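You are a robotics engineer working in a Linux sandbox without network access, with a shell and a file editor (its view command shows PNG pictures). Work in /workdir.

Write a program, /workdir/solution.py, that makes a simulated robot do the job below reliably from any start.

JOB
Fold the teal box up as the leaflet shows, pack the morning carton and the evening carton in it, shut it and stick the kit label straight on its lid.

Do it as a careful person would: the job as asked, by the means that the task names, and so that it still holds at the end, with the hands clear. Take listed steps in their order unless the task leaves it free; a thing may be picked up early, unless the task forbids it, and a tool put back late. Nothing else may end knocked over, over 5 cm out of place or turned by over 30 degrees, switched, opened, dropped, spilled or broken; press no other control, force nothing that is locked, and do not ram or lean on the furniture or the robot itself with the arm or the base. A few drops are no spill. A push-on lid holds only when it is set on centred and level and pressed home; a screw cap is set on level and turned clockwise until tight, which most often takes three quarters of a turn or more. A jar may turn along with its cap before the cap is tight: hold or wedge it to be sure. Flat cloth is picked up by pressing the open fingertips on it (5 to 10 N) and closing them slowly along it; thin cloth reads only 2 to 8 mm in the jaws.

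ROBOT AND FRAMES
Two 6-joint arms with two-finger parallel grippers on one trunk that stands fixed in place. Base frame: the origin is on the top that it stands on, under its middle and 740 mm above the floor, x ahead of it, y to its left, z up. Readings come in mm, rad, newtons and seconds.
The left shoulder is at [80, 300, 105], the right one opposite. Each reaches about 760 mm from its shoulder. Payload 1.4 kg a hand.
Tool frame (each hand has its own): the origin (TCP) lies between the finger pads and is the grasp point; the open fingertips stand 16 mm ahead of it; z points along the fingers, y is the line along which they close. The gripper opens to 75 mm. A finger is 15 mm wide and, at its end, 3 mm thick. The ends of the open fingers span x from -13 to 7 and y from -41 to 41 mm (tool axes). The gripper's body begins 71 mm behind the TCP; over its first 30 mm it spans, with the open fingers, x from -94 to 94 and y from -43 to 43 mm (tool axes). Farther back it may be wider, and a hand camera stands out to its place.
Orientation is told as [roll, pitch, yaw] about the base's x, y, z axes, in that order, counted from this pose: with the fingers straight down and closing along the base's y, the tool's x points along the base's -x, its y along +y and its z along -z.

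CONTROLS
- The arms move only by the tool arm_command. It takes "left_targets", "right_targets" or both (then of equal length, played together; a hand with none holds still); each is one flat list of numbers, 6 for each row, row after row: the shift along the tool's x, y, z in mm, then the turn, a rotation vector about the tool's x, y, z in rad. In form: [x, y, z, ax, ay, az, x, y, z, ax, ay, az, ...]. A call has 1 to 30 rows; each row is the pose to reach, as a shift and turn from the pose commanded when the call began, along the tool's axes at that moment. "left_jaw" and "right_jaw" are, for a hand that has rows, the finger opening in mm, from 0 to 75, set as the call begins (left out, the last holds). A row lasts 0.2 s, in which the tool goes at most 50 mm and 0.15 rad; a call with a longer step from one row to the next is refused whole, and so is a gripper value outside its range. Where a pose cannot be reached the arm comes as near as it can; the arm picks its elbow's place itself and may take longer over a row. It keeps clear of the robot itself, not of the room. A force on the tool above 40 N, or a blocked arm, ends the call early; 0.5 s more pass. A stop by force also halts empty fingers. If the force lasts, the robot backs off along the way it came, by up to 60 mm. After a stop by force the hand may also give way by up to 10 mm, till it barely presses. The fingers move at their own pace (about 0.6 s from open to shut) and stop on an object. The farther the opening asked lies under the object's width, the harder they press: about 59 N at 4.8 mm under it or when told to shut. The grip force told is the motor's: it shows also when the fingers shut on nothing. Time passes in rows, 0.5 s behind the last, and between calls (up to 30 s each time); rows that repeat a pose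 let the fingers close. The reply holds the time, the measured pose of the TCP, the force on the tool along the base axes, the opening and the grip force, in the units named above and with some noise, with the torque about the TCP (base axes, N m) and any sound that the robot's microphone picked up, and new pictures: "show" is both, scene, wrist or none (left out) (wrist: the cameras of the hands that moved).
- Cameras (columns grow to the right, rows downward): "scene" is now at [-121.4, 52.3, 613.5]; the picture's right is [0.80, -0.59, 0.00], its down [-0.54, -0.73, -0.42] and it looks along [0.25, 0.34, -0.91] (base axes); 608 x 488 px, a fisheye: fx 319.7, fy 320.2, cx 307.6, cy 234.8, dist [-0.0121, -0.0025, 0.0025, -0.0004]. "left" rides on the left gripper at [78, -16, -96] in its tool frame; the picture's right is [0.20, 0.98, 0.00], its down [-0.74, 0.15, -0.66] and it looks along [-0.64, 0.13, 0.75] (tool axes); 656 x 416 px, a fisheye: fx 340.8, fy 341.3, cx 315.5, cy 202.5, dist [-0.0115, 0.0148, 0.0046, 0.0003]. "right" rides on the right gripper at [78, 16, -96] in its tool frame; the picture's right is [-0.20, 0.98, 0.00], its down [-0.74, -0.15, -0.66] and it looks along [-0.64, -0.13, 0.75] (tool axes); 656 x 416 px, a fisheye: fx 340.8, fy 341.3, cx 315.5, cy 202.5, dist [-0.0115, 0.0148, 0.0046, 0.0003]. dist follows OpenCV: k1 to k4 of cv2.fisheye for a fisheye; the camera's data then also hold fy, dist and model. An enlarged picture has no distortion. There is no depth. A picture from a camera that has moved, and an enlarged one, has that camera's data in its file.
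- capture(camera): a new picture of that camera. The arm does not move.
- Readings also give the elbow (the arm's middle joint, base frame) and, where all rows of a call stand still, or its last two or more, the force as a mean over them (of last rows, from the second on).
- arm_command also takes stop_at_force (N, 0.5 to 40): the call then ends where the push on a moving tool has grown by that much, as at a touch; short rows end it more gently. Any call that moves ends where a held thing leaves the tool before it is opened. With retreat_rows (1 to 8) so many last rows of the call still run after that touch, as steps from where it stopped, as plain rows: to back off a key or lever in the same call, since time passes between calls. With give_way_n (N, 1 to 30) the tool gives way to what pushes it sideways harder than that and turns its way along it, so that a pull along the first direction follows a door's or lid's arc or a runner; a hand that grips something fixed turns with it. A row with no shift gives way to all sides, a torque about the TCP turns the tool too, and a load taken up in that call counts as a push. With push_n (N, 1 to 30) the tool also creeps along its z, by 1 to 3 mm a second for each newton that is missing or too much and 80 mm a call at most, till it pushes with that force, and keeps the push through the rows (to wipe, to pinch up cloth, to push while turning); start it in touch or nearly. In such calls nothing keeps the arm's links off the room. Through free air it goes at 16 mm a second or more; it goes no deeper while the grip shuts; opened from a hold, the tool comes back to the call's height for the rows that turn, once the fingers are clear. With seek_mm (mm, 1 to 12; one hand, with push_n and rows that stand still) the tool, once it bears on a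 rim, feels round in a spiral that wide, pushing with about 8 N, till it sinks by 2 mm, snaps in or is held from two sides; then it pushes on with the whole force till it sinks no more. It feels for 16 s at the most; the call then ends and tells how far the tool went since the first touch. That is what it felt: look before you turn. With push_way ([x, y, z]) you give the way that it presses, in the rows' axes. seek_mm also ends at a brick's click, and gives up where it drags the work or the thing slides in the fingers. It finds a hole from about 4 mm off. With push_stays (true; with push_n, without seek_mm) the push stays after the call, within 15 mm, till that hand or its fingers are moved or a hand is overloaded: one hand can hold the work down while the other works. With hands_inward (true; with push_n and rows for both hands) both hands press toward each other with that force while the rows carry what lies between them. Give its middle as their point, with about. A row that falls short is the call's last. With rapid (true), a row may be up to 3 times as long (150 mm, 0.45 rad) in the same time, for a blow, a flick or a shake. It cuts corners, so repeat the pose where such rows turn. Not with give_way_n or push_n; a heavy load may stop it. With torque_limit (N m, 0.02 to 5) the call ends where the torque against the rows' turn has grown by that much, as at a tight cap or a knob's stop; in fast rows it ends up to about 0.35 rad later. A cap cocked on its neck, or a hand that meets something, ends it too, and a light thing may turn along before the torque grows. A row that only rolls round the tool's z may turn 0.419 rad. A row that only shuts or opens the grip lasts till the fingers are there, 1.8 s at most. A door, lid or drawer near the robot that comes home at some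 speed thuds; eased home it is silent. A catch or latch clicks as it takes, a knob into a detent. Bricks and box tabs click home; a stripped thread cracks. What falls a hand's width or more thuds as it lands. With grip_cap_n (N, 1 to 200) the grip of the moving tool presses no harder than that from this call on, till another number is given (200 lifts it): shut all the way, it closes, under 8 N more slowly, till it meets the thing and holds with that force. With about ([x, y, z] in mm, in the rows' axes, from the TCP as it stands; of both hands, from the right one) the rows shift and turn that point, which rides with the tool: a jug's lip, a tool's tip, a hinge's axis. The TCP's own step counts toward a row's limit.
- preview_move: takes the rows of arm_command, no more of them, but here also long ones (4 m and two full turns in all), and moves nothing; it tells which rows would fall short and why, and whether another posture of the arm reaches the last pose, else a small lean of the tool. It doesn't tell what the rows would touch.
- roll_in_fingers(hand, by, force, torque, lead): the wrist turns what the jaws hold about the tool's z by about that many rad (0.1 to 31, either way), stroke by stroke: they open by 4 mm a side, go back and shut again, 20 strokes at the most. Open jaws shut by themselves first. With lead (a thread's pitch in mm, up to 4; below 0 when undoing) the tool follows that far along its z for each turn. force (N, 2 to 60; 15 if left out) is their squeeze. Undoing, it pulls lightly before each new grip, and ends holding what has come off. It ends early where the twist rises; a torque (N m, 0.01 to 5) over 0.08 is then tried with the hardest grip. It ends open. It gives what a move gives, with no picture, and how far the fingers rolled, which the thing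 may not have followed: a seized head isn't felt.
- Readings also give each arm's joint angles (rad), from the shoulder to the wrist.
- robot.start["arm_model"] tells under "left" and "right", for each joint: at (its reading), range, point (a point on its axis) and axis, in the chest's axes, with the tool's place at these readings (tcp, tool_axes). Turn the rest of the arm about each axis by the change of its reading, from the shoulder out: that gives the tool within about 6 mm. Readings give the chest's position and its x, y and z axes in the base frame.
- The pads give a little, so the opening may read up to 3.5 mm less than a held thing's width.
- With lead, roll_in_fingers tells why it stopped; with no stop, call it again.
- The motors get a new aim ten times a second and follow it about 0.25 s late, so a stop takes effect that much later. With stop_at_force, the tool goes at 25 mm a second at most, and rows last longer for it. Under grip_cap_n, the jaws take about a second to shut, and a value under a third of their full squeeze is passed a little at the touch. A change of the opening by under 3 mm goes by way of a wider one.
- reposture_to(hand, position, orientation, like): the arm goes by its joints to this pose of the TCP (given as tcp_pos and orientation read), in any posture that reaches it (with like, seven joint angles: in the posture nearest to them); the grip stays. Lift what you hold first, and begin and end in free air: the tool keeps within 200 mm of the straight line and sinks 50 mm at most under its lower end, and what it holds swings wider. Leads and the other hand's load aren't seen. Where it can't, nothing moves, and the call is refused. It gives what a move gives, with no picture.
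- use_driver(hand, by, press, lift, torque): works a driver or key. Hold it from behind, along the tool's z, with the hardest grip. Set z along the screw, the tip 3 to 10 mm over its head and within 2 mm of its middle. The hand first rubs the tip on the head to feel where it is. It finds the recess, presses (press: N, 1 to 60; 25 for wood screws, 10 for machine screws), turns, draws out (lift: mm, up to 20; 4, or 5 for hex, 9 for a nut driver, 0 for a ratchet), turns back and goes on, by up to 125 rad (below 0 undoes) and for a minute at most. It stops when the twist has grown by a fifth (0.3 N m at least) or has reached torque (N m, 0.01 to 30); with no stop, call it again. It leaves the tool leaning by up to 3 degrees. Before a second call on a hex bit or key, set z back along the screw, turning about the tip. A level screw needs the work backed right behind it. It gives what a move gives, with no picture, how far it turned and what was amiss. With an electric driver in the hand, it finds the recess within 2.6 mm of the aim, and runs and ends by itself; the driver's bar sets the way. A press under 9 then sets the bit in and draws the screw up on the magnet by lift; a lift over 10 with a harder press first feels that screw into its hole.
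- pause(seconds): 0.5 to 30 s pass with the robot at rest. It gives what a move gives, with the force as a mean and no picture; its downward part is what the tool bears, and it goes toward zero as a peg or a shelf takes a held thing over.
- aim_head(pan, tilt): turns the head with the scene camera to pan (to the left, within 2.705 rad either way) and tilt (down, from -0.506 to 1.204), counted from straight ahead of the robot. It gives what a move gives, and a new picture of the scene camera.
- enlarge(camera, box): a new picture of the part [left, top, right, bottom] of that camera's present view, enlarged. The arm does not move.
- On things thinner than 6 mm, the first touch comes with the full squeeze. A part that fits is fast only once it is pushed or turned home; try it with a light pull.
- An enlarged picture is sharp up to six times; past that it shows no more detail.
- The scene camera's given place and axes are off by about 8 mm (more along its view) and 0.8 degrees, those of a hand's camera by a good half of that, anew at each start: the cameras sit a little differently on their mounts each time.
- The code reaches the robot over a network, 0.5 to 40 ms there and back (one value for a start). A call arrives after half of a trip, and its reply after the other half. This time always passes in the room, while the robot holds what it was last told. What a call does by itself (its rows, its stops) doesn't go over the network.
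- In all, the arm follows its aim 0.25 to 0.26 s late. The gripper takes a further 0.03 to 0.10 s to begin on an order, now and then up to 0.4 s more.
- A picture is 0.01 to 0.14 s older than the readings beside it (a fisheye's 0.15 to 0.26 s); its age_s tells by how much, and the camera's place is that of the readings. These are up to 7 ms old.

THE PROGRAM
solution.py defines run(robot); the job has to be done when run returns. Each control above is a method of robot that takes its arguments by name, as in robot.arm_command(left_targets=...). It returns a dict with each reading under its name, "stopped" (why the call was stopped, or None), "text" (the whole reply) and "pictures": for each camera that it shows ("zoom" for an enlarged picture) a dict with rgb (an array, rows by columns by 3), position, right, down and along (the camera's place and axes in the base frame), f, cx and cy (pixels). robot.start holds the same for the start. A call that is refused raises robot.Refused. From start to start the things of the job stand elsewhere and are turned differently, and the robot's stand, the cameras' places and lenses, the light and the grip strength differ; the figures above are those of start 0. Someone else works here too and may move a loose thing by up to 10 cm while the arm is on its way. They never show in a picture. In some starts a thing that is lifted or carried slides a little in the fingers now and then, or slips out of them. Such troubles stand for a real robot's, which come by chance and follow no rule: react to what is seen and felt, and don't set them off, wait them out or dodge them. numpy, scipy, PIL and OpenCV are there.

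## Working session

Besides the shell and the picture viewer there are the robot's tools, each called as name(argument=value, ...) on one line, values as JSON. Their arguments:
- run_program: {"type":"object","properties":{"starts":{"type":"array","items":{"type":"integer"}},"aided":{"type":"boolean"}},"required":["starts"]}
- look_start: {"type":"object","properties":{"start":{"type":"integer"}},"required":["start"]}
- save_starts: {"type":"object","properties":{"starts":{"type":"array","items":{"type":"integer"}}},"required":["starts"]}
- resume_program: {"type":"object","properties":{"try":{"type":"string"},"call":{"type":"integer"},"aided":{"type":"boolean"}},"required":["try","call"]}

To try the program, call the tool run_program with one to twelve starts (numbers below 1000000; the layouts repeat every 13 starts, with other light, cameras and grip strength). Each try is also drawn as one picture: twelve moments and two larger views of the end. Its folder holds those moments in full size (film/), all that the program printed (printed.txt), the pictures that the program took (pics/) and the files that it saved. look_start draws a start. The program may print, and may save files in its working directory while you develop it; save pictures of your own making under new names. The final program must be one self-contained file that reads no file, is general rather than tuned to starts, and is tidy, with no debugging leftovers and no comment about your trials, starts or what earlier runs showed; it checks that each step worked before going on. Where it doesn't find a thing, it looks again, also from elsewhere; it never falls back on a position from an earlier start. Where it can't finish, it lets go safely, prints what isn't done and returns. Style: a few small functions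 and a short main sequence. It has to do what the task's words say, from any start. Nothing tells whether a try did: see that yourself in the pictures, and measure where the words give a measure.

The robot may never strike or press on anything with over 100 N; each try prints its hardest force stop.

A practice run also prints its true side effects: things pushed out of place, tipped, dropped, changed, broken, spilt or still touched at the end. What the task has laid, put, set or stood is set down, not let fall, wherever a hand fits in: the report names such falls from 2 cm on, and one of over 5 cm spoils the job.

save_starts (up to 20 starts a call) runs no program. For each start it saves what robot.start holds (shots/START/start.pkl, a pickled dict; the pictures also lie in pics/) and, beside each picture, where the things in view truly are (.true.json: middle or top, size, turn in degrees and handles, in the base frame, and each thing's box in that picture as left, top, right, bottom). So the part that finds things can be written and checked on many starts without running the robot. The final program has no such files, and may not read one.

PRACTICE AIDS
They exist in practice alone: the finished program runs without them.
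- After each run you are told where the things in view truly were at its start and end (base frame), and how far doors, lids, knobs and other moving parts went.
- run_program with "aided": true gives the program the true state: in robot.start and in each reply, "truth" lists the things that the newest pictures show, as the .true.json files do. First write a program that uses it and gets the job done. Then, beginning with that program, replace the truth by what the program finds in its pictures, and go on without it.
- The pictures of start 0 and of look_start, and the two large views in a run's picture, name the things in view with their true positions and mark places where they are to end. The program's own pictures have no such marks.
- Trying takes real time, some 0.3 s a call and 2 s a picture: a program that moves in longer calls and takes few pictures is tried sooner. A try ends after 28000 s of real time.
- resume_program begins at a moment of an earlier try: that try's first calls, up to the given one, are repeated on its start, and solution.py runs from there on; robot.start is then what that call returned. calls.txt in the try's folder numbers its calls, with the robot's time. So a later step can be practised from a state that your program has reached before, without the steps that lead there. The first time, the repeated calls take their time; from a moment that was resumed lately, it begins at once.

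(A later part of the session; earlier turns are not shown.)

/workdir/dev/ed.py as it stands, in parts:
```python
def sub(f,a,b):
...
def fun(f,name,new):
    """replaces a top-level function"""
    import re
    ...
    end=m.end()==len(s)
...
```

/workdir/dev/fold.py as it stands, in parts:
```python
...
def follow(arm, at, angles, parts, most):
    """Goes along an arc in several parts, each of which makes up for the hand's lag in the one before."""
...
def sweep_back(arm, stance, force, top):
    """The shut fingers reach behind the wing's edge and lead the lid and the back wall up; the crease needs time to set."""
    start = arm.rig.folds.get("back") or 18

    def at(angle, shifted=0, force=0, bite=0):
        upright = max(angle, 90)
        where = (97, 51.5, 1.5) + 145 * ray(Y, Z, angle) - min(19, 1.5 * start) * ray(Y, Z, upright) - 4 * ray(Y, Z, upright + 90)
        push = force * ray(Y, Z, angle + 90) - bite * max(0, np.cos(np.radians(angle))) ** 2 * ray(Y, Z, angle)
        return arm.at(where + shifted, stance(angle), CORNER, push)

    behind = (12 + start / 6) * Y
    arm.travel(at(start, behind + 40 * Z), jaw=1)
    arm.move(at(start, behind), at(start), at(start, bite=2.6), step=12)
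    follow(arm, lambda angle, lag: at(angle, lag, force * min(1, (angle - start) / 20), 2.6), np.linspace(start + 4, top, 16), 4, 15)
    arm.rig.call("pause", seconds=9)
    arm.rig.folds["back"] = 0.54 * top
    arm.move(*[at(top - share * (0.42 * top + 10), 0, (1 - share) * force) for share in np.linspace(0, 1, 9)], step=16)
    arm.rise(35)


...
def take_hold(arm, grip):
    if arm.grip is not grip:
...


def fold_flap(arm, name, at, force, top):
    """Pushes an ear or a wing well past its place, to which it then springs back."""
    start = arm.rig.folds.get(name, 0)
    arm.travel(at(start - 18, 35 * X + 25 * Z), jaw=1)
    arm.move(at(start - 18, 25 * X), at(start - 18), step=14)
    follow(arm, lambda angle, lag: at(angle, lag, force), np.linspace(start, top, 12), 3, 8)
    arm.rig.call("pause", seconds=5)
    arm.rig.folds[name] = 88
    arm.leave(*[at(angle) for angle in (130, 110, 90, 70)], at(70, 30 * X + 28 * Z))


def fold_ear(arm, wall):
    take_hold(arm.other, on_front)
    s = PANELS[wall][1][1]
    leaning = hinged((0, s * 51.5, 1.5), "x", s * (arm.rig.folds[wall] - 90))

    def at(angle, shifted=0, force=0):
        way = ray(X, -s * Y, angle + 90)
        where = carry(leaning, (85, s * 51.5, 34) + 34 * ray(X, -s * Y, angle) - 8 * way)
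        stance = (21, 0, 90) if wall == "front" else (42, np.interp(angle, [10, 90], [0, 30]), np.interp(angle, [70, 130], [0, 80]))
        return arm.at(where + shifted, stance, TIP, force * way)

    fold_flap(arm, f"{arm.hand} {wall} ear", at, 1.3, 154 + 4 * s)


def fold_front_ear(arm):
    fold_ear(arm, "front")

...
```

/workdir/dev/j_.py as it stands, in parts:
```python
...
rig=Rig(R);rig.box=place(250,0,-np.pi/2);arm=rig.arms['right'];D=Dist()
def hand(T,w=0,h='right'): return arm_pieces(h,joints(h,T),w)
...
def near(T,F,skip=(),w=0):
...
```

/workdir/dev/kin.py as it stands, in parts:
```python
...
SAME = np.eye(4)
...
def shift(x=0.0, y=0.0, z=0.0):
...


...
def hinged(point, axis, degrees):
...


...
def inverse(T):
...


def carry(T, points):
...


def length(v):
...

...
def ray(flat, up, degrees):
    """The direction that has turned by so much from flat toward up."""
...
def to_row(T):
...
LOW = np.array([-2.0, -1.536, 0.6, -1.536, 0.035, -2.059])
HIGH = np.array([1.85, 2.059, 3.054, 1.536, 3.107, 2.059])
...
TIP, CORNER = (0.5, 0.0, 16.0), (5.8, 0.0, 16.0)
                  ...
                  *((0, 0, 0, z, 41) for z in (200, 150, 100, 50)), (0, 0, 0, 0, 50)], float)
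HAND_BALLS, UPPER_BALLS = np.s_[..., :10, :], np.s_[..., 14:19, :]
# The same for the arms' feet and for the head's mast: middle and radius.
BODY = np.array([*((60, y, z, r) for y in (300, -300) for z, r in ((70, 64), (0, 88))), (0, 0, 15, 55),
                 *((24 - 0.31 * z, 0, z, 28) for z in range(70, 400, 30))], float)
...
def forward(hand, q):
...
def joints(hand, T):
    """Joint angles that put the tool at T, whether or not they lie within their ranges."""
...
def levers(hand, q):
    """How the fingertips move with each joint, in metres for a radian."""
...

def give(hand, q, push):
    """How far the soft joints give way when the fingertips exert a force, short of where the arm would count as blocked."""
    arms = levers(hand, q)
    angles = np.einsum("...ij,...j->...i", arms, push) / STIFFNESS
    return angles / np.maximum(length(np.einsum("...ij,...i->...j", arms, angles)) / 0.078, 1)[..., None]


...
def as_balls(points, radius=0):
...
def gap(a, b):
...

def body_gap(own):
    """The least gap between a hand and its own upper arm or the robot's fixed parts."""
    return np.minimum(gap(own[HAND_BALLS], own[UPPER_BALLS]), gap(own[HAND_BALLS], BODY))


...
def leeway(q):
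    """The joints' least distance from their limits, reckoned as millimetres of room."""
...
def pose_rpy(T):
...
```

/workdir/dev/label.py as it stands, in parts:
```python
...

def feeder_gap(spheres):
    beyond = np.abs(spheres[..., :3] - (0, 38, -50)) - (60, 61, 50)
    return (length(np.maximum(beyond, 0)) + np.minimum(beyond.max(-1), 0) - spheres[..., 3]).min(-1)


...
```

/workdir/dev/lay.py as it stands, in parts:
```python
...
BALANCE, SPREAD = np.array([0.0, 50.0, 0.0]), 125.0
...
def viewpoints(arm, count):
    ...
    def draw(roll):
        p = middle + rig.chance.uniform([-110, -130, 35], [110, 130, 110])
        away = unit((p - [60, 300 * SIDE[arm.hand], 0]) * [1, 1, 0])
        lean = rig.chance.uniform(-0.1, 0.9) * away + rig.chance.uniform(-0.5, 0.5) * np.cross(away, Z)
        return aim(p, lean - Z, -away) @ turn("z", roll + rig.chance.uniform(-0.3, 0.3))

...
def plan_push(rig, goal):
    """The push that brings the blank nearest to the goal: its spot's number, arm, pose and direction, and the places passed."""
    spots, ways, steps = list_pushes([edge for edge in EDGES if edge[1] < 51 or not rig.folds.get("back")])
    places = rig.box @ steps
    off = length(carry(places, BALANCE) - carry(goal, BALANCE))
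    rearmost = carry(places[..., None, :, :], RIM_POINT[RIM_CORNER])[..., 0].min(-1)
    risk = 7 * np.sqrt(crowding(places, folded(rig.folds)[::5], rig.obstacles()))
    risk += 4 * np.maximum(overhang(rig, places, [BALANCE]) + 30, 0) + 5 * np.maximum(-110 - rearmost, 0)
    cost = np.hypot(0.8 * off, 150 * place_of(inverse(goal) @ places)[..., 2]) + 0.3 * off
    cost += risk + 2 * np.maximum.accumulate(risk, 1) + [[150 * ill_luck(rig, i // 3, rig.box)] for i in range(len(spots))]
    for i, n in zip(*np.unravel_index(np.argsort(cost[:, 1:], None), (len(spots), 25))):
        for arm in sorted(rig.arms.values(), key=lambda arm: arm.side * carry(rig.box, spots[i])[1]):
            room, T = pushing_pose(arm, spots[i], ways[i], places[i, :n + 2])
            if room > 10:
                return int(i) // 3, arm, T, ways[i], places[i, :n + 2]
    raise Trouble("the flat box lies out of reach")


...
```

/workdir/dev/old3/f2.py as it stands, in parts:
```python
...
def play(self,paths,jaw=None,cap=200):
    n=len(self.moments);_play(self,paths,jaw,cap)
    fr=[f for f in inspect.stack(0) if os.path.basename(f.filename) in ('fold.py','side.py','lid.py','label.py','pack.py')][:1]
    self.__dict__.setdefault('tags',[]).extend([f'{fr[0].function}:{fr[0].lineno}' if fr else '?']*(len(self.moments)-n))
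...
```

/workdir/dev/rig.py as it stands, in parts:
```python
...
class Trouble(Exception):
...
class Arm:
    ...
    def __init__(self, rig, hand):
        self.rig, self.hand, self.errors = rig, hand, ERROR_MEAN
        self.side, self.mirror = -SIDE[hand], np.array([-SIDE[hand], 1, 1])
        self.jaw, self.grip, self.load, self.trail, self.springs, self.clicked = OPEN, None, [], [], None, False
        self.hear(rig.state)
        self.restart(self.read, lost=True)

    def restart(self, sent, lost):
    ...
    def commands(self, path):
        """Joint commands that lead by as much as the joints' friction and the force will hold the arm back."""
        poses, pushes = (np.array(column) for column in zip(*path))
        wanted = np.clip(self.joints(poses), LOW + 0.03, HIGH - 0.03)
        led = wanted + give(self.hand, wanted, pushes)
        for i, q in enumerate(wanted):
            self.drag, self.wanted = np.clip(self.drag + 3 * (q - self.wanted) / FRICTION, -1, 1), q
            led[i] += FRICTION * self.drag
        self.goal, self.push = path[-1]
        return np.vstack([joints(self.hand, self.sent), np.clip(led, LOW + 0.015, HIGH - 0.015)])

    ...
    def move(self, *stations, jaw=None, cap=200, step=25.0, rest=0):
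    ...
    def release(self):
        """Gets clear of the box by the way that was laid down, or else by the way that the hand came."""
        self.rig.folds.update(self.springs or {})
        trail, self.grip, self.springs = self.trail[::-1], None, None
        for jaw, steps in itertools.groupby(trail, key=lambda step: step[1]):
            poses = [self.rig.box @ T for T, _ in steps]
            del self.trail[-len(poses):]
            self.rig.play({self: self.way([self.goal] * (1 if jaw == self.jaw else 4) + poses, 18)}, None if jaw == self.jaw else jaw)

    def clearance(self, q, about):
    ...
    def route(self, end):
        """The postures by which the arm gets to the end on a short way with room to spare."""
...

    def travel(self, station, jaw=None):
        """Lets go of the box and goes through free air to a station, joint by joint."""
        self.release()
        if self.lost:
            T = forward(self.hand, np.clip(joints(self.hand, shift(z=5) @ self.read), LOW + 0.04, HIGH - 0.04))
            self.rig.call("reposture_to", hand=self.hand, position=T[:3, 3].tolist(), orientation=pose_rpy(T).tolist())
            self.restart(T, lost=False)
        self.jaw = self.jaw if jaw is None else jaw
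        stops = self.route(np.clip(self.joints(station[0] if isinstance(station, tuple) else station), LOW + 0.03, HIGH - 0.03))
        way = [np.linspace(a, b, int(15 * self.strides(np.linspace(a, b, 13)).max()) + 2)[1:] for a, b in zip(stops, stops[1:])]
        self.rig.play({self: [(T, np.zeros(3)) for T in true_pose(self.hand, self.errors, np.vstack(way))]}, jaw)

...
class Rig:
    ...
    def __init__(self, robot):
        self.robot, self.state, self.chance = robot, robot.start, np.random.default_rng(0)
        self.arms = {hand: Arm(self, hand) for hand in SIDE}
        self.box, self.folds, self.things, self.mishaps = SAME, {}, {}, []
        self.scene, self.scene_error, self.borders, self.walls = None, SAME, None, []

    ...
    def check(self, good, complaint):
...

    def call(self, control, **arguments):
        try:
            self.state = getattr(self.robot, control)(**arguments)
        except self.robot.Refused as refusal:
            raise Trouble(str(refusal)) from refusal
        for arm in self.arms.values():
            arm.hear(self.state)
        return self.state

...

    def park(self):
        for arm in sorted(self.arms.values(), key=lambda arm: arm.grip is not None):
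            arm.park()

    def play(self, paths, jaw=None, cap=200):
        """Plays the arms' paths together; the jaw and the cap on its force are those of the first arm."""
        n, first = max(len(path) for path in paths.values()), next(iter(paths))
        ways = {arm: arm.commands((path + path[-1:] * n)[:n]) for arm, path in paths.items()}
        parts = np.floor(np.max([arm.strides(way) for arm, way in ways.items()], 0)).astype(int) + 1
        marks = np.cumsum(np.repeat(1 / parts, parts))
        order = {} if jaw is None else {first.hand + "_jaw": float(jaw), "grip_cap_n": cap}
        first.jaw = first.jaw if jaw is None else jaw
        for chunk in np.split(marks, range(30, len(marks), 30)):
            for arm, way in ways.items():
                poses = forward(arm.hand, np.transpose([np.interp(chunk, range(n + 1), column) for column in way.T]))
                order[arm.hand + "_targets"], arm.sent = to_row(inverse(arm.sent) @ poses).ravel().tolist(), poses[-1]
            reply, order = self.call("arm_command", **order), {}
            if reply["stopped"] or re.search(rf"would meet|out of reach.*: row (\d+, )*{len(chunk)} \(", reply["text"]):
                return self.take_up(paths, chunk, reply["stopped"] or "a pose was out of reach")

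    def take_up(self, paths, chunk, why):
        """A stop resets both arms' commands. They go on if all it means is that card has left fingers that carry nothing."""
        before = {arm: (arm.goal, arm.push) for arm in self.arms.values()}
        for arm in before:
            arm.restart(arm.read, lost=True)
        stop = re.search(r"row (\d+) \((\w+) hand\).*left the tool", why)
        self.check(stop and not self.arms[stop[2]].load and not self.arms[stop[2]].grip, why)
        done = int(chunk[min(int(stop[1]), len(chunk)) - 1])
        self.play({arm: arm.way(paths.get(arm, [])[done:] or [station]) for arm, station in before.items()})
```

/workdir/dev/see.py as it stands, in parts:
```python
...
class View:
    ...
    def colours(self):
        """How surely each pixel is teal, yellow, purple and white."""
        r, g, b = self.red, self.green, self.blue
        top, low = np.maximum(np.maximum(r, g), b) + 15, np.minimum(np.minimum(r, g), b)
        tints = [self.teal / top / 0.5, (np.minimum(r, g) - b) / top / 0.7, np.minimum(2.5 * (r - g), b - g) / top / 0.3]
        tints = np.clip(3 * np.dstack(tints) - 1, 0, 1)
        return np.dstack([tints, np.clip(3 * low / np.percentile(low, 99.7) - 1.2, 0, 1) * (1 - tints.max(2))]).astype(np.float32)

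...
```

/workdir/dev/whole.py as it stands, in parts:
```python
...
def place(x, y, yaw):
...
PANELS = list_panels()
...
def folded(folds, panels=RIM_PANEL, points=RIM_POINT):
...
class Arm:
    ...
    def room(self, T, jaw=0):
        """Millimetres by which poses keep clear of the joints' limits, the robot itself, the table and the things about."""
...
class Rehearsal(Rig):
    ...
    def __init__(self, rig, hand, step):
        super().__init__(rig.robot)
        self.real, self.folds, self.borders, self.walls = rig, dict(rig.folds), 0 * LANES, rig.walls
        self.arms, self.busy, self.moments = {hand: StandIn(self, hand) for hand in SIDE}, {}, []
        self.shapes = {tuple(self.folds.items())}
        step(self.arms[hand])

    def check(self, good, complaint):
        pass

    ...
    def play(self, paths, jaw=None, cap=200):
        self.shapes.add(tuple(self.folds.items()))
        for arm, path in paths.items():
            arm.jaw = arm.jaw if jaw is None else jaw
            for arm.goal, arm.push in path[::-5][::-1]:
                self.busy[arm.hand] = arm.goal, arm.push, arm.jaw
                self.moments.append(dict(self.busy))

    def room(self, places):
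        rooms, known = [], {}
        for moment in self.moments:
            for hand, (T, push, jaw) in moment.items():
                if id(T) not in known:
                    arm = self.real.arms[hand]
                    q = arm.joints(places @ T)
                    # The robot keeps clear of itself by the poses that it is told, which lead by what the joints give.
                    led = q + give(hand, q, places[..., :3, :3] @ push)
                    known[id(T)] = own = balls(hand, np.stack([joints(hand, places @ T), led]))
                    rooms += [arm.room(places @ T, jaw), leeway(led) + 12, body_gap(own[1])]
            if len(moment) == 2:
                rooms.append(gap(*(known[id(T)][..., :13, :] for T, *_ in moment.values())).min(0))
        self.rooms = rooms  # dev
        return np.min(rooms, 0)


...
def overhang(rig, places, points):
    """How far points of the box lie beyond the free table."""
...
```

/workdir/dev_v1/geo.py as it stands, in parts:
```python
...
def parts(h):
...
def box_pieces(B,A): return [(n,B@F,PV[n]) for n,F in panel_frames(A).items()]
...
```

```bash
cd /workdir/dev; cat > e_.py <<'E'
from ed import *
# kin
fun('kin.py','body_gap','''
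def block_gap(a, middle, half):
    beyond = np.abs(a[..., :3] - middle) - half
    return (length(np.maximum(beyond, 0)) + np.minimum(beyond.max(-1), 0) - a[..., 3]).min(-1)


def plate_gap(a):
    """The least gap between balls and the plates that the arms stand on."""
    return block_gap(np.where([0, 1, 0, 0], np.abs(a), a), (60, 300, 0), (42, 106, 73))


def body_gap(own):
    """The least gap between a hand and its own upper arm or the robot's fixed parts."""
    return np.min([gap(own[HAND_BALLS], own[UPPER_BALLS]), gap(own[HAND_BALLS], BODY), plate_gap(own[HAND_BALLS])], 0)
''')
sub('kin.py','def give(hand','''def within_ranges(hand, q):
    """Brings joint angles within their ranges; the other joints make up for that at the fingertips as far as they can."""
    tips = carry(forward(hand, q), TIP)
    for _ in range(4):
        q = np.clip(q, LOW + 0.03, HIGH - 0.03)
        free = levers(hand, q) * (np.minimum(q - LOW, HIGH - q) > 0.031)[..., None]
        miss = 1e-3 * (tips - carry(forward(hand, q), TIP))
        q = q + np.einsum("...ji,...j->...i", np.linalg.pinv(free, 0.1), miss).clip(-0.1, 0.1)
    return np.clip(q, LOW + 0.03, HIGH - 0.03)


def give(hand''')
fun('label.py','feeder_gap','''
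def feeder_gap(spheres):
    return block_gap(spheres, (0, 38, -50), (60, 61, 50))
''')
# rig
sub('rig.py','wanted = np.clip(self.joints(poses), LOW + 0.03, HIGH - 0.03)','wanted = within_ranges(self.hand, self.joints(poses))')
sub('rig.py','''        if self.lost:
            T = forward(self.hand, np.clip(joints(self.hand, shift(z=5) @ self.read), LOW + 0.04, HIGH - 0.04))
            self.rig.call("reposture_to", hand=self.hand, position=T[:3, 3].tolist(), orientation=pose_rpy(T).tolist())
            self.restart(T, lost=False)
        self.jaw = self.jaw if jaw is None else jaw
        stops = self.route(np.clip(self.joints(station[0] if isinstance(station, tuple) else station), LOW + 0.03, HIGH - 0.03))
''','''        if self.lost:
            self.regain()
        self.jaw, end = self.jaw if jaw is None else jaw, self.joints(station[0] if isinstance(station, tuple) else station)
        self.rig.check(leeway(end) > -60, f"the {self.hand} hand cannot reach there")
        stops = self.route(within_ranges(self.hand, end))
''')
sub('rig.py','''    def travel(self''','''    def regain(self):
        """After a stop it is unsure what the arm was last told. A short move settles that; if it is refused, the next is longer."""
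        q = joints(self.hand, shift(12 * (self.lost - 1), 0, 5 * self.lost) @ self.read)
        T, self.lost = forward(self.hand, np.clip(q, LOW + 0.04, HIGH - 0.04)), min(self.lost + 1, 5)
        self.rig.call("reposture_to", hand=self.hand, position=T[:3, 3].tolist(), orientation=pose_rpy(T).tolist())
        self.restart(T, lost=0)

    def travel(self''')
sub('rig.py','self.restart(self.read, lost=True)','self.restart(self.read, lost=1)')
sub('rig.py','arm.restart(arm.read, lost=True)','arm.restart(arm.read, lost=1)')
sub('rig.py','''        self.rig.folds.update(self.springs or {})
        trail, self.grip, self.springs = self.trail[::-1], None, None
        for jaw, steps in itertools.groupby(trail, key=lambda step: step[1]):
            poses = [self.rig.box @ T for T, _ in steps]
            del self.trail[-len(poses):]
            self.rig.play({self: self.way([self.goal] * (1 if jaw == self.jaw else 4) + poses, 18)}, None if jaw == self.jaw else jaw)
''','''        if self.grip and self.push.any():
            self.move(self.goal)
        self.rig.folds.update(self.springs or {})
        self.grip, self.springs = None, None
        for jaw, steps in itertools.groupby(self.trail[::-1], key=lambda step: step[1]):
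            poses = [self.rig.box @ T for T, _ in steps]
            self.rig.play({self: self.way([self.goal] * (1 if jaw == self.jaw else 4) + poses, 18)}, None if jaw == self.jaw else jaw)
            del self.trail[-len(poses):]

    def cut_trail(self):
        """Forgets the part of the way back that lies beyond where the hand has stopped."""
        offs = [length(to_row(inverse(self.goal) @ self.rig.box @ T) * np.repeat([1, 60], 3)) for T, _ in self.trail]
        if self.springs is None and min(offs, default=99) < 35:
            del self.trail[max(np.argmin(offs), 1):]
''')
sub('rig.py','''    def park(self):
        for arm in sorted(self.arms.values(), key=lambda arm: arm.grip is not None):
            arm.park()
''','''    def in_turn(self):
        """The arms in the order in which they let go: one that holds the box after one that works on it."""
        return sorted(self.arms.values(), key=lambda arm: (arm.grip is not None, arm.hand != self.mover))

    def park(self):
        for arm in self.in_turn():
            arm.park()
''')
sub('rig.py','self.box, self.folds, self.things, self.mishaps = SAME, {}, {}, []','self.box, self.folds, self.things, self.mishaps, self.mover = SAME, {}, {}, [], None')
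sub('rig.py','        first.jaw = first.jaw if jaw is None else jaw\n','        first.jaw, self.mover = first.jaw if jaw is None else jaw, first.hand\n')
sub('rig.py','''        self.check(stop and not self.arms[stop[2]].load and not self.arms[stop[2]].grip, why)
''','''        if not stop or self.arms[stop[2]].load or self.arms[stop[2]].grip:
            for arm in paths:
                arm.cut_trail()
            raise Trouble(why)
''')
# plan
sub('plan.py','''        step(self.arms[hand])
''','''        step(self.arms[hand])
        for arm in self.in_turn():
            arm.park()
''')
sub('plan.py','''        self.shapes = {tuple(self.folds.items())}
''','''        self.shapes = {tuple(self.folds.items())}
        self.swept = {}
''')
sub('plan.py','''    def play(self, paths, jaw=None, cap=200):
        self.shapes.add(tuple(self.folds.items()))
''','''    def will_sweep(self, **folds):
        self.swept = folds

    def play(self, paths, jaw=None, cap=200):
        self.shapes.add(tuple(self.folds.items()))
        rim = np.vstack([folded({**self.folds, **folds})[::6] for folds in [{}] + [self.swept] * bool(self.swept)])
        tall = as_balls(rim[rim[:, 2] > 100])
''')
sub('plan.py','self.moments.append(dict(self.busy))','self.moments.append((dict(self.busy), tall))')
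sub('plan.py','''        for moment in self.moments:
''','''        for moment, tall in self.moments:
''')
sub('plan.py','''            if len(moment) == 2:''','''                if len(tall) and (id(T), len(tall)) not in known:
                    known[id(T), len(tall)] = card = as_balls(carry(places[..., None, :, :], tall[:, :3]))
                    rooms.append(gap(known[id(T)][0][FOREARM_BALLS], card) + 5)
            if len(moment) == 2:''')
sub('plan.py','tall = as_balls(rim[rim[:, 2] > 100])','tall = rim[rim[:, 2] > 100]');sub('plan.py','tall[:, :3]','tall')
sub('kin.py','HAND_BALLS, UPPER_BALLS = np.s_[..., :10, :], np.s_[..., 14:19, :]','HAND_BALLS, FOREARM_BALLS, UPPER_BALLS = np.s_[..., :10, :], np.s_[..., [2, 3, 10, 11, 12], :], np.s_[..., 14:19, :]')
sub('rig.py','''    def call(self, control''','''    def will_sweep(self, **folds):
        """Tells a rehearsal of angles that panels are about to pass."""

    def call(self, control''')
sub('fold.py','''    behind = (12 + start / 6) * Y
''','''    behind = (12 + start / 6) * Y
''')
sub('fold.py','''    follow(arm, lambda angle, lag: at(angle, lag, force * min(1''','''    arm.rig.will_sweep(back=100)
    follow(arm, lambda angle, lag: at(angle, lag, force * min(1''')
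# lay
sub('lay.py','[-110, -130, 35], [110, 130, 110]','[-110, -130, 50], [110, 130, 115]')
sub('lay.py','''    risk += 4 * np.maximum(overhang(rig, places, [BALANCE]) + 30, 0) + 5 * np.maximum(-110 - rearmost, 0)
''','''    # The longer the push, the less sure is where it ends.
    over = overhang(rig, places, [BALANCE]) + 36 + 1.2 * np.arange(26)
    risk += 4 * np.maximum(over, 0) + 40 * np.maximum(over - np.maximum(over[:, :1], 0), 0) + 5 * np.maximum(-110 - rearmost, 0)
''')
sub('see.py','(np.minimum(r, g) - b) / top / 0.7','(np.minimum(r, g) - b) / np.minimum(top, 115) / 0.7')
# fold
sub('fold.py','''    arm.travel(at(start - 18, 35 * X + 25 * Z), jaw=1)
    arm.move(at(start - 18, 25 * X), at(start - 18), step=14)''','''    arm.travel(at(start - 24, 35 * X + 25 * Z), jaw=1)
    arm.move(at(start - 24, 25 * X), at(start - 24), step=14)''')
fun('fold.py','fold_ear','''
def fold_ear(arm, wall):
    """The push on a back ear raises the back wall for a while."""
    def at(angle, shifted=0, force=0):
        stance, slope = (21, 0, 90), rest
        if wall == "back":
            *stance, slope = (np.interp(angle, *course) for course in (([90, 140], [53, 42]), ([0, 50], [15, 33]), ([65, 125], [0, 80]),
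                                                                       ([0, 20, 70, 130], [rest, 88, 86, 74])))
        way = ray(X, -s * Y, angle + 90)
        where = carry(hinged((0, s * 51.5, 1.5), "x", s * (slope - 90)), (85, s * 51.5, 34) + 34 * ray(X, -s * Y, angle) - 8 * way)
        return arm.at(where + shifted, stance, TIP, force * way)

    take_hold(arm.other, on_front)
    s, rest = PANELS[wall][1][1], arm.rig.folds[wall]
    fold_flap(arm, f"{arm.hand} {wall} ear", at, 1.3, 154 + 4 * s)
''')
E
python3 e_.py; python3 build.py; grep -A12 ">> bend_front" /workdir/runs/074_start4/out.txt | cut -c1-190 | head -70; grep -A8 ">> bend_front" /workdir/runs/074_start11/out.txt | cut -c1-190; grep -h "tipped" /workdir/runs/074_*/out.txt | cut -c1-190
```

```text
[145] >> bend_front left -18  
[147] tipped l:(36.1 132.7 28.9) e(0.9 -1.3 1.1) F(-0.1 0.1 -0.5) w0.0  box[171,-107,12]-84/11 B27
[150] located q0.92 B(169.2 -107.4 -85.6) err(0.1 -0.0 -0.2) B33/34 B0 
TROUBLE the box does not stay on its back ['bend_front', 'tip_over']
[150] then l:(476.1 199.4 208.9) e(-1.0 -0.3 0.1) F(0.1 -0.2 -0.0) w0.0 r:(288.2 142.0 209.1) e(0.2 1.9 0.4) F(0.1 -0.0 0.0) w0.0  box[169,-107,2]-84/0 B34
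[151] located q0.92 B(169.2 -107.4 -85.6) err(0.1 -0.0 -0.2) B33/34 B0 F-0/-0 
[151] >> bend_back right 15  
[156] follow 49.0 [-0.3  0.7  0.3] r:(93.5 149.3 96.2) e(0.8 -0.7 0.4) F(-0.4 -1.1 -0.9) w0.0  box[169,-107,2]-84/0 B51
[157] follow 66.0 [-0.2 -0.7 -0. ] r:(93.8 115.7 119.0) e(1.5 -0.3 1.1) F(-0.9 -0.5 -1.5) w0.0  box[169,-107,2]-84/0 B66 lid2
[158] follow 82.0 [-0.5 -1.1  0. ] r:(94.2 76.9 130.4) e(2.0 0.8 1.1) F(-1.2 -0.5 -2.1) w0.0  box[169,-107,2]-84/0 B80 lid4 rW5
[159] follow 98.0 [-1.2 -0.9  0.5] r:(94.4 38.8 129.8) e(2.8 2.0 -0.4) F(-0.6 -1.4 -0.0) w0.0  box[169,-107,2]-84/0 B95 lid5 rW8
[166] located q0.98 B(168.8 -107.5 -85.6) err(0.0 -0.4 -0.2) B51/50 
=== call 167 t=324 real=491 fold_walls
--
[192] >> bend_front left -27  
[194] tipped l:(34.9 133.2 29.3) e(-0.3 -0.8 1.5) F(-0.0 0.1 -0.1) w0.0  box[158,-61,18]-107/18 B34
[197] located q0.96 B(155.5 -59.6 -108.4) err(-0.2 -0.9 -0.0) B38/39 B-0 
TROUBLE the box does not stay on its back ['bend_front', 'tip_over']
[197] then l:(474.9 27.1 208.7) e(-1.3 -0.0 -0.0) F(0.0 -0.3 0.0) w0.0 r:(252.6 266.5 210.3) e(0.4 -2.4 1.6) F(-0.1 0.5 -0.9) w0.0  box[155,-60,2]-107/0 B39
[198] located q0.97 B(155.5 -59.7 -108.4) err(-0.1 -0.8 -0.1) B38/39 B0 F0/-0 
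[198] goal [ 170.   -55.3 -122.9] 14 now -49  
[200] pushed 9 [ 177.4  -59.5 -121.1] l:(191.5 14.9 1.6) e(-0.9 0.8 1.3) F(0.3 1.0 -2.0) w0.0  box[175,-64,2]-121/0 B42
[203] located q0.96 B(175.4 -63.7 -122.6) err(-0.3 -1.1 -0.3) B41/42 
[203] goal [ 170.   -55.3 -122.9] 14 now 11  
[203] >> bend_front left 11  
[205] tipped l:(34.7 133.3 27.8) e(-0.5 -0.7 0.0) F(0.2 -0.1 0.5) w0.0  box[178,-66,19]-121/19 B34
[208] located q0.96 B(175.5 -63.8 -122.6) err(-0.3 -1.0 -0.3) B38/39 B-0 
TROUBLE the box does not stay on its back ['bend_front', 'tip_over']
[208] then l:(458.4 -110.3 208.6) e(-2.5 -0.3 -0.1) F(0.5 0.1 -0.5) w0.0 r:(186.7 302.2 212.0) e(1.2 -1.5 3.3) F(-0.3 0.7 -1.5) w0.0  box[175,-64,2]-121/0 B39
[209] located q0.96 B(175.5 -63.8 -122.6) err(-0.2 -1.0 -0.3) B38/39 B0 F0/0 
[209] goal [ 179.9  -45.  -127.6] 11 now 5  
[211] pushed 4 [ 187.4  -51.8 -127.1] r:(112.9 -89.2 5.8) e(2.5 -0.6 2.8) F(-1.3 -1.2 -2.2) w0.0  box[188,-53,2]-127/0 B41
[214] located q0.97 B(189.1 -53.3 -128.4) err(-0.2 -0.6 -0.0) B40/41 
[214] goal [ 179.9  -45.  -127.6] 11 now -9  
[216] pushed 2 [ 187.9  -51.  -126.8] l:(184.6 47.8 4.3) e(-0.4 2.0 2.2) F(0.4 -1.2 -1.2) w0.0  box[186,-52,2]-126/0 B41
[219] located q0.95 B(186.5 -52.3 -126.4) err(0.2 -1.0 -0.1) B40/41 
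[219] goal [ 179.9  -45.  -127.6] 11 now 2  
--
[229] >> bend_front left 9  
[231] tipped l:(34.9 133.2 28.0) e(-0.3 -0.8 0.2) F(0.2 -0.2 0.4) w0.0  box[191,-48,24]-127/25 B40
[234] located q0.85 B(190.2 -44.1 -128.3) err(-0.1 -4.4 0.0) B39/39 B-24 
[237] pinched l:(22.4 -67.1 62.9) e(-3.0 9.3 6.3) F(1.9 -4.2 3.0) w2.8  box[190,-48,17]-127/18 B41 F37
[242] located q0.92 B(193.2 -52.0 -129.3) err(-0.6 -0.8 -0.0) B41/42 F54/54 
=== call 243 t=537 real=719 fold_walls
[243] >> raise_back right -13  
[243] better left 13 [227.  -66.4 -90.3]  
[244] located q0.91 B(193.2 -52.0 -129.3) err(-0.6 -0.7 -0.0) B41/42 F54/54 
[249] gripped r:(58.1 -54.0 36.1) e(-3.9 -3.0 4.1) F(-1.4 -0.2 -10.6) w2.7  box[194,-47,2]-128/0 B43 F90
[250] located q0.97 B(195.6 -47.0 -129.1) err(-0.8 -0.6 0.2) B41/43 
TROUBLE a pose was out of reach ['move_box', 'slide', 'move']
[251] then l:(450.4 102.4 212.8) e(0.0 0.0 0.0) F(-0.0 0.0 0.0) w49.5 r:(35.0 -75.6 38.2) e(0.0 0.0 0.0) F(0.0 0.0 0.0) w2.7  box[217,-56,3]-105/1 B43 F90 <251:right hand out of reach, appro
[157] >> bend_front right 11  
[159] tipped r:(35.2 132.2 27.1) e(0.0 -1.8 -0.7) F(0.1 -0.0 0.3) w0.1  box[212,-45,28]-68/30 B43
[162] located q0.88 B(196.4 -46.5 -68.2) err(0.9 -6.5 -0.9) B43/43 B-29 
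[165] pinched r:(22.8 -62.9 72.0) e(-2.6 7.6 3.5) F(2.5 -4.6 4.6) w2.9  box[209,-44,22]-69/23 B42 F37
[170] located q0.93 B(202.1 -42.7 -67.7) err(1.4 -0.5 -0.4) B42/43 F54/54 
=== call 171 t=338 real=534 fold_walls
[171] >> raise_back right -11  
[171] better left 14 [169.4 -30.8 -68.6]  
[172] located q0.93 B(202.1 -42.7 -67.7) err(1.4 -0.5 -0.4) B42/43 F54/54 
[160] tipped l:(34.4 132.1 26.6) e(-0.8 -1.9 -1.2) F(0.2 0.0 0.2) w0.0  box[255,148,37]-97/40 B39 rW7
[140] tipped l:(35.6 133.5 27.2) e(0.4 -0.5 -0.6) F(-0.0 0.1 0.4) w0.0  box[252,27,36]-118/40 B39
[159] tipped r:(35.2 132.2 27.1) e(0.0 -1.8 -0.7) F(0.1 -0.0 0.3) w0.1  box[212,-45,28]-68/30 B43
[167] tipped r:(35.8 132.7 29.4) e(0.6 -1.3 1.6) F(-0.2 0.2 -0.2) w0.2  box[190,89,13]-83/12 B29
[194] tipped l:(35.5 131.4 27.5) e(0.3 -2.5 -0.3) F(0.3 -0.0 0.7) w0.1  box[233,92,37]-91/42 B44
[154] tipped r:(34.6 133.3 31.6) e(-0.6 -0.7 3.8) F(-0.2 0.2 -0.6) w0.1  box[183,130,12]-91/11 B29
[165] tipped l:(35.0 131.2 26.9) e(-0.2 -2.8 -0.9) F(0.2 0.3 1.0) w0.1  box[226,129,34]-96/39 B41
[147] tipped l:(36.1 132.7 28.9) e(0.9 -1.3 1.1) F(-0.1 0.1 -0.5) w0.0  box[171,-107,12]-84/11 B27
[194] tipped l:(34.9 133.2 29.3) e(-0.3 -0.8 1.5) F(-0.0 0.1 -0.1) w0.0  box[158,-61,18]-107/18 B34
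[205] tipped l:(34.7 133.3 27.8) e(-0.5 -0.7 0.0) F(0.2 -0.1 0.5) w0.0  box[178,-66,19]-121/19 B34
[231] tipped l:(34.9 133.2 28.0) e(-0.3 -0.8 0.2) F(0.2 -0.2 0.4) w0.0  box[191,-48,24]-127/25 B40
[194] tipped r:(35.7 132.6 30.1) e(0.5 -1.4 2.3) F(-0.1 0.2 -0.2) w0.0  box[194,133,12]-93/11 B28
[221] tipped r:(35.1 131.9 29.0) e(-0.1 -2.1 1.1) F(0.1 0.2 0.3) w0.0  box[212,97,37]-89/42 B46
```

```bash
cd /workdir/dev; cat > l_.py <<'E'
from j_ import *
for r in (85,115):
 for k,a0 in ((0,55),(.5,55),(.8,55),(1,50)):
  def on(angle,above=0): return arm.at((40,51.5,5+above)+r*ray(Y,Z,angle),(25,k*max(0,angle-a0),90),CORNER)[0]
  def nr(T,F):
    o=D.near([p for p in hand(T) if not(p[0][1]=='f' and p[0][3]=='0')],box_pieces(rig.box,F),40);return '%.0f%s'%(o[0][0],o[0][1][:4]) if o else '40'
  print(r,k,a0,'appr',nr(on(92,35),{'back':78}),*[nr(on(a),{'back':72,'base':a-72}) for a in (72,60,50,40,23)])
  T=np.array([inverse(rig.box)@on(*a) for a in ((92,35),(88,0),(70,0),(50,0),(23,0))])
  print('   room',[[int(arm.room(place(x,y,np.radians(yaw))@T).min()) for y,yaw in ((-45,-68),(0,-68),(45,-60),(60,-90))] for x in (170,190,210)])
E
python3 l_.py; grep -h -B1 -A2 "landed" /workdir/runs/074_start{0,3,7,10}/out.txt | cut -c1-150 | grep -v "^--" | head -60
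```

```text
85 0 55 appr 1Rpla -18Rpla 1Rpla 11Rf-1 16Rf-1 22Rf-1
   room [[67, 74, 61, 104], [62, 69, 54, 102], [57, 63, 47, 98]]
85 0.5 55 appr 31Rpla -4Rpla 5Rpla 11Rf-1 16Rf-1 22Rf-1
   room [[100, 103, 82, 104], [94, 96, 73, 104], [87, 88, 63, 104]]
85 0.8 55 appr 40Rf-1 4Rpla 7Rpla 11Rf-1 16Rf-1 22Rf-1
   room [[100, 103, 82, 96], [94, 96, 73, 104], [87, 88, 63, 104]]
85 1 50 appr 40 11Rf-1 16Rpla 11Rf-1 16Rf-1 22Rf-1
   room [[91, 103, 82, 75], [94, 96, 73, 88], [87, 88, 63, 100]]
115 0 55 appr 26Rf-2 -5Rpla 3Rpla 11Rf-1 16Rf-1 22Rf-1
   room [[43, 50, 36, 81], [38, 45, 29, 78], [33, 39, 20, 74]]
115 0.5 55 appr 40 -0Rpla 6Rpla 11Rf-1 16Rf-1 22Rf-1
   room [[77, 78, 53, 114], [71, 70, 42, 108], [63, 61, 28, 102]]
115 0.8 55 appr 40 5Rpla 8Rpla 11Rf-1 16Rf-1 22Rf-1
   room [[77, 78, 53, 96], [71, 70, 42, 108], [63, 61, 28, 102]]
115 1 50 appr 40 11Rf-1 16Rf-1 11Rf-1 16Rf-1 22Rf-1
   room [[77, 78, 53, 74], [71, 70, 42, 87], [63, 61, 28, 99]]
[269] located q0.92 B(257.3 148.8 -106.6) err(0.3 -0.2 0.6) B70/70 
[272] landed l:(66.2 24.0 52.9) e(-1.1 -1.7 -0.1) F(-0.9 0.9 -4.1) w0.0  box[259,151,2]-107/0 B71 F89 lBE83 lW56 rBE83 rFE84 rO45
[273] wedged l:(65.8 8.6 48.7) e(-1.6 3.9 7.3) F(0.1 -0.2 -12.3) w0.0  box[259,151,2]-107/0 B86 F89 lBE82 lFE84 lW56 rBE83 rFE85 rO45
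[274] located q0.93 B(257.3 149.6 -106.7) err(-0.5 -0.4 0.5) B85/86 
[312] located q0.88 B(243.3 87.2 -104.7) err(0.1 -0.6 0.1) B70/70 
[315] landed l:(64.4 23.6 54.3) e(-2.9 -2.3 1.3) F(0.8 -0.2 -3.9) w0.0  box[242,90,2]-105/0 B71 F88 lFE84 lW21 rBE85 rFE86 rO45 rT3
[316] wedged l:(66.4 7.9 49.4) e(-1.0 3.2 8.1) F(0.1 -0.4 -12.4) w0.0  box[242,90,2]-105/0 B85 F89 lBE85 lFE78 lW21 rBE85 rFE86 rO45 rT3
[317] located q0.85 B(243.5 87.4 -104.7) err(-0.2 -0.5 0.1) B84/85 
[338] located q0.89 B(260.1 72.3 -93.0) err(0.3 -1.1 -0.5) B70/70 
[341] landed l:(65.3 20.9 52.0) e(-2.0 -4.9 -1.0) F(0.2 0.3 -3.6) w0.0  box[259,82,2]-90/0 B76 F88 lBE85 lW54 rBE80 rFE86 rO45
[342] wedged l:(67.4 7.4 46.1) e(0.0 2.7 4.8) F(0.9 -1.5 -11.0) w0.0  box[259,82,2]-90/0 B86 F89 lBE82 lFE86 lW54 rBE81 rFE86 rO43
[343] located q0.80 B(260.1 72.5 -92.9) err(0.1 -1.1 -0.5) B85/86 
[396] located q0.79 B(247.2 100.6 -104.2) err(-0.4 -0.2 -0.8) B70/70 
[399] landed l:(65.2 24.2 54.3) e(-2.1 -1.4 1.3) F(0.4 -0.3 -3.8) w0.0  box[244,109,2]-101/0 B71 F89 lBE85 lFE83 lW54 rBE80 rFE86 rO43 rT8
[400] wedged l:(65.6 7.6 50.5) e(-1.7 2.9 9.2) F(0.4 -0.8 -11.7) w0.0  box[244,109,2]-101/0 B87 F89 lBE83 lFE79 lW54 rBE82 rFE86 rO41 rT8
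[401] located q0.69 B(247.3 100.4 -104.1) err(-0.3 -0.1 -0.6) B86/87 
[438] located q0.76 B(252.6 106.8 -88.2) err(0.1 -1.1 0.2) B72/73 
[441] landed l:(65.1 21.0 53.1) e(-2.2 -2.5 0.8) F(0.5 -0.4 -4.0) w0.0  box[250,116,2]-86/0 B70 F89 lBE85 lFE80 lW54 rBE80 rFE86 rO50 rT8
[442] wedged l:(65.7 6.2 48.0) e(-1.6 1.5 6.7) F(-0.3 -0.8 -12.4) w0.0  box[250,116,2]-86/0 B82 F90 lBE82 lFE74 lW54 rBE81 rFE86 rO49 rT8
[443] located q0.67 B(252.4 106.9 -88.3) err(-0.1 -1.2 0.2) B81/82 
[459] located q0.78 B(262.6 43.3 -94.1) err(-0.8 -1.3 -0.6) B74/75 
[462] landed l:(67.2 18.3 49.8) e(-0.1 -4.0 -2.0) F(-2.3 1.4 -4.5) w0.0  box[263,52,2]-91/0 B77 F88 lBE81 lFE74 lW54 rBE80 rFE86 rO44 rT8
[463] wedged l:(68.1 7.5 43.7) e(0.8 2.8 2.4) F(0.6 -1.7 -11.2) w0.0  box[263,52,2]-91/0 B84 F89 lBE78 lFE73 lW54 rBE81 rFE86 rO44 rT8
[464] located q0.70 B(262.2 42.9 -93.9) err(-0.3 -1.8 -0.4) B84/84 
[466] located q0.74 B(262.1 43.1 -94.0) err(-0.6 -1.8 -0.5) B78/84 
[468] landed l:(67.7 16.5 48.3) e(0.4 -3.7 -2.7) F(-1.2 0.8 -3.5) w0.0  box[263,52,2]-91/0 B79 F88 lBE79 lFE73 lW54 rBE81 rFE86 rO44 rT8
[469] wedged l:(70.0 9.3 44.9) e(2.6 4.6 3.5) F(-1.1 -0.7 -11.0) w0.0  box[263,52,2]-91/0 B84 F89 lBE76 lFE71 lW54 rBE81 rFE86 rO44 rT8
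[470] located q0.71 B(262.3 42.9 -93.8) err(-0.4 -1.6 -0.4) B84/84 
[472] located q0.75 B(262.2 42.9 -93.9) err(0.6 -1.7 -0.4) B78/84 
[474] landed l:(67.6 20.2 48.5) e(0.3 -2.3 -3.4) F(-0.5 0.4 -3.2) w0.0  box[263,53,2]-91/0 B78 F88 lBE78 lFE73 lW54 rBE81 rFE86 rO44 rT8
[475] wedged l:(69.5 10.0 43.4) e(2.2 5.4 2.1) F(1.2 -2.1 -10.1) w0.0  box[263,53,2]-91/0 B83 F89 lBE74 lFE72 lW54 rBE81 rFE86 rO44 rT8
[476] located q0.69 B(262.4 42.8 -93.9) err(0.7 -1.6 -0.4) B82/83 
[478] located q0.70 B(262.3 42.9 -93.9) err(0.6 -1.6 -0.4) B78/83 
[480] landed l:(67.2 24.7 49.4) e(-0.1 -0.9 -3.6) F(1.4 -1.1 -2.8) w0.0  box[263,53,2]-91/0 B74 F88 lBE75 lFE73 lW54 rBE80 rFE86 rO44 rT8
[481] wedged l:(70.8 10.4 42.5) e(3.5 5.7 1.1) F(0.6 -2.4 -10.4) w0.0  box[263,53,2]-91/0 B79 F89 lBE70 lFE71 lW54 rBE81 rFE86 rO44 rT8
[482] located q0.71 B(262.5 42.8 -93.9) err(0.7 -1.5 -0.4) B79/79 
[265] located q0.92 B(302.9 31.3 -97.1) err(0.2 -0.2 -0.5) B70/70 
[268] landed l:(65.5 20.4 51.8) e(-1.9 -5.4 -1.2) F(0.7 -0.3 -3.8) w0.0  box[301,35,2]-96/0 B71 F89 lBE82 lFE84 lW57 rFE86 rO46
[269] wedged l:(65.7 5.1 47.6) e(-1.6 0.4 6.2) F(0.9 -1.2 -11.8) w0.0  box[301,35,2]-96/0 B81 F89 lBE80 lFE82 lW57 rFE86 rO46
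[270] located q0.84 B(302.4 30.4 -97.1) err(1.1 -0.6 -0.6) B81/81 
[272] located q0.86 B(302.9 30.8 -97.1) err(0.7 -0.2 -0.6) B79/81 
[274] landed l:(65.8 18.2 48.8) e(-1.5 -3.3 -2.8) F(2.0 -0.9 -2.4) w0.0  box[301,35,2]-96/0 B78 F89 lBE80 lFE82 lW57 rFE86 rO46
[275] wedged l:(67.6 7.4 46.5) e(0.3 2.7 5.2) F(1.0 -1.6 -10.8) w0.0  box[301,35,2]-96/0 B82 F89 lBE77 lFE79 lW57 rFE86 rO46
[276] located q0.84 B(302.4 30.3 -97.1) err(1.2 -0.6 -0.5) B82/82 
[278] located q0.86 B(302.9 31.1 -97.0) err(0.4 -0.1 -0.5) B79/82 
[280] landed l:(66.3 22.3 50.5) e(-1.1 -2.4 -2.2) F(0.9 -0.6 -3.4) w0.0  box[301,35,2]-96/0 B76 F89 lBE77 lFE79 lW57 rFE86 rO46
[281] wedged l:(67.5 7.3 46.3) e(0.2 2.6 5.0) F(1.5 -1.9 -10.6) w0.0  box[301,35,2]-96/0 B82 F89 lBE74 lFE77 lW57 rFE86 rO46
[282] located q0.83 B(302.4 30.4 -97.1) err(1.1 -0.6 -0.5) B82/82 
[284] located q0.83 B(302.5 30.4 -97.1) err(1.1 -0.5 -0.5) B79/82 
[286] landed l:(66.9 20.6 49.2) e(-0.4 -4.3 -3.6) F(1.3 -1.2 -3.2) w0.0  box[301,35,2]-96/0 B76 F89 lBE74 lFE77 lW57 rFE86 rO46
[287] wedged l:(67.9 8.4 46.2) e(0.5 3.7 4.9) F(0.7 -1.8 -11.6) w0.0  box[301,35,2]-96/0 B81 F89 lBE72 lFE75 lW57 rFE86 rO46
[288] located q0.84 B(302.5 30.5 -97.1) err(1.1 -0.5 -0.5) B81/81 
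[312] located q0.83 B(303.2 -12.3 -85.7) err(-0.2 0.5 -0.2) B27/74 
[315] landed l:(68.4 76.6 59.6) e(1.1 8.7 9.8) F(-3.0 0.3 -5.9) w0.2  box[302,-9,2]-85/0 B78 F89 lBE72 lFE74 lW56 rFE86 rO45
TROUBLE stopped in row 13 (left hand): the arm was blocked; the commanded pose is now the measured one ['close_first_side', 'prop_walls', 'wedge_ears'
[316] then l:(79.9 52.9 66.2) e(0.0 0.0 0.0) F(-0.0 0.0 0.0) w0.2 r:(56.1 -55.8 36.9) e(0.0 0.0 0.0) F(0.0 0.0 0.0) w2.3  box[295,-5,2]-82/0 B89 F89 l
[341] located q0.81 B(273.2 -46.9 -76.9) err(-0.2 0.8 -0.4) B76/75 
[344] landed l:(69.1 16.4 47.2) e(1.8 -4.1 -3.9) F(2.9 -0.7 -1.8) w0.2  box[272,-44,2]-76/0 B76 F89 lBE72 lFE73 lW48 rFE86 rO44
[345] wedged l:(68.9 9.7 43.8) e(1.6 5.0 2.4) F(2.0 -1.7 -6.4) w0.2  box[272,-44,2]-76/0 B86 F89 lBE70 lFE74 lW48 rFE86 rO44
[346] located q0.78 B(271.8 -47.6 -77.2) err(-0.1 -1.6 -0.7) B86/86 
```

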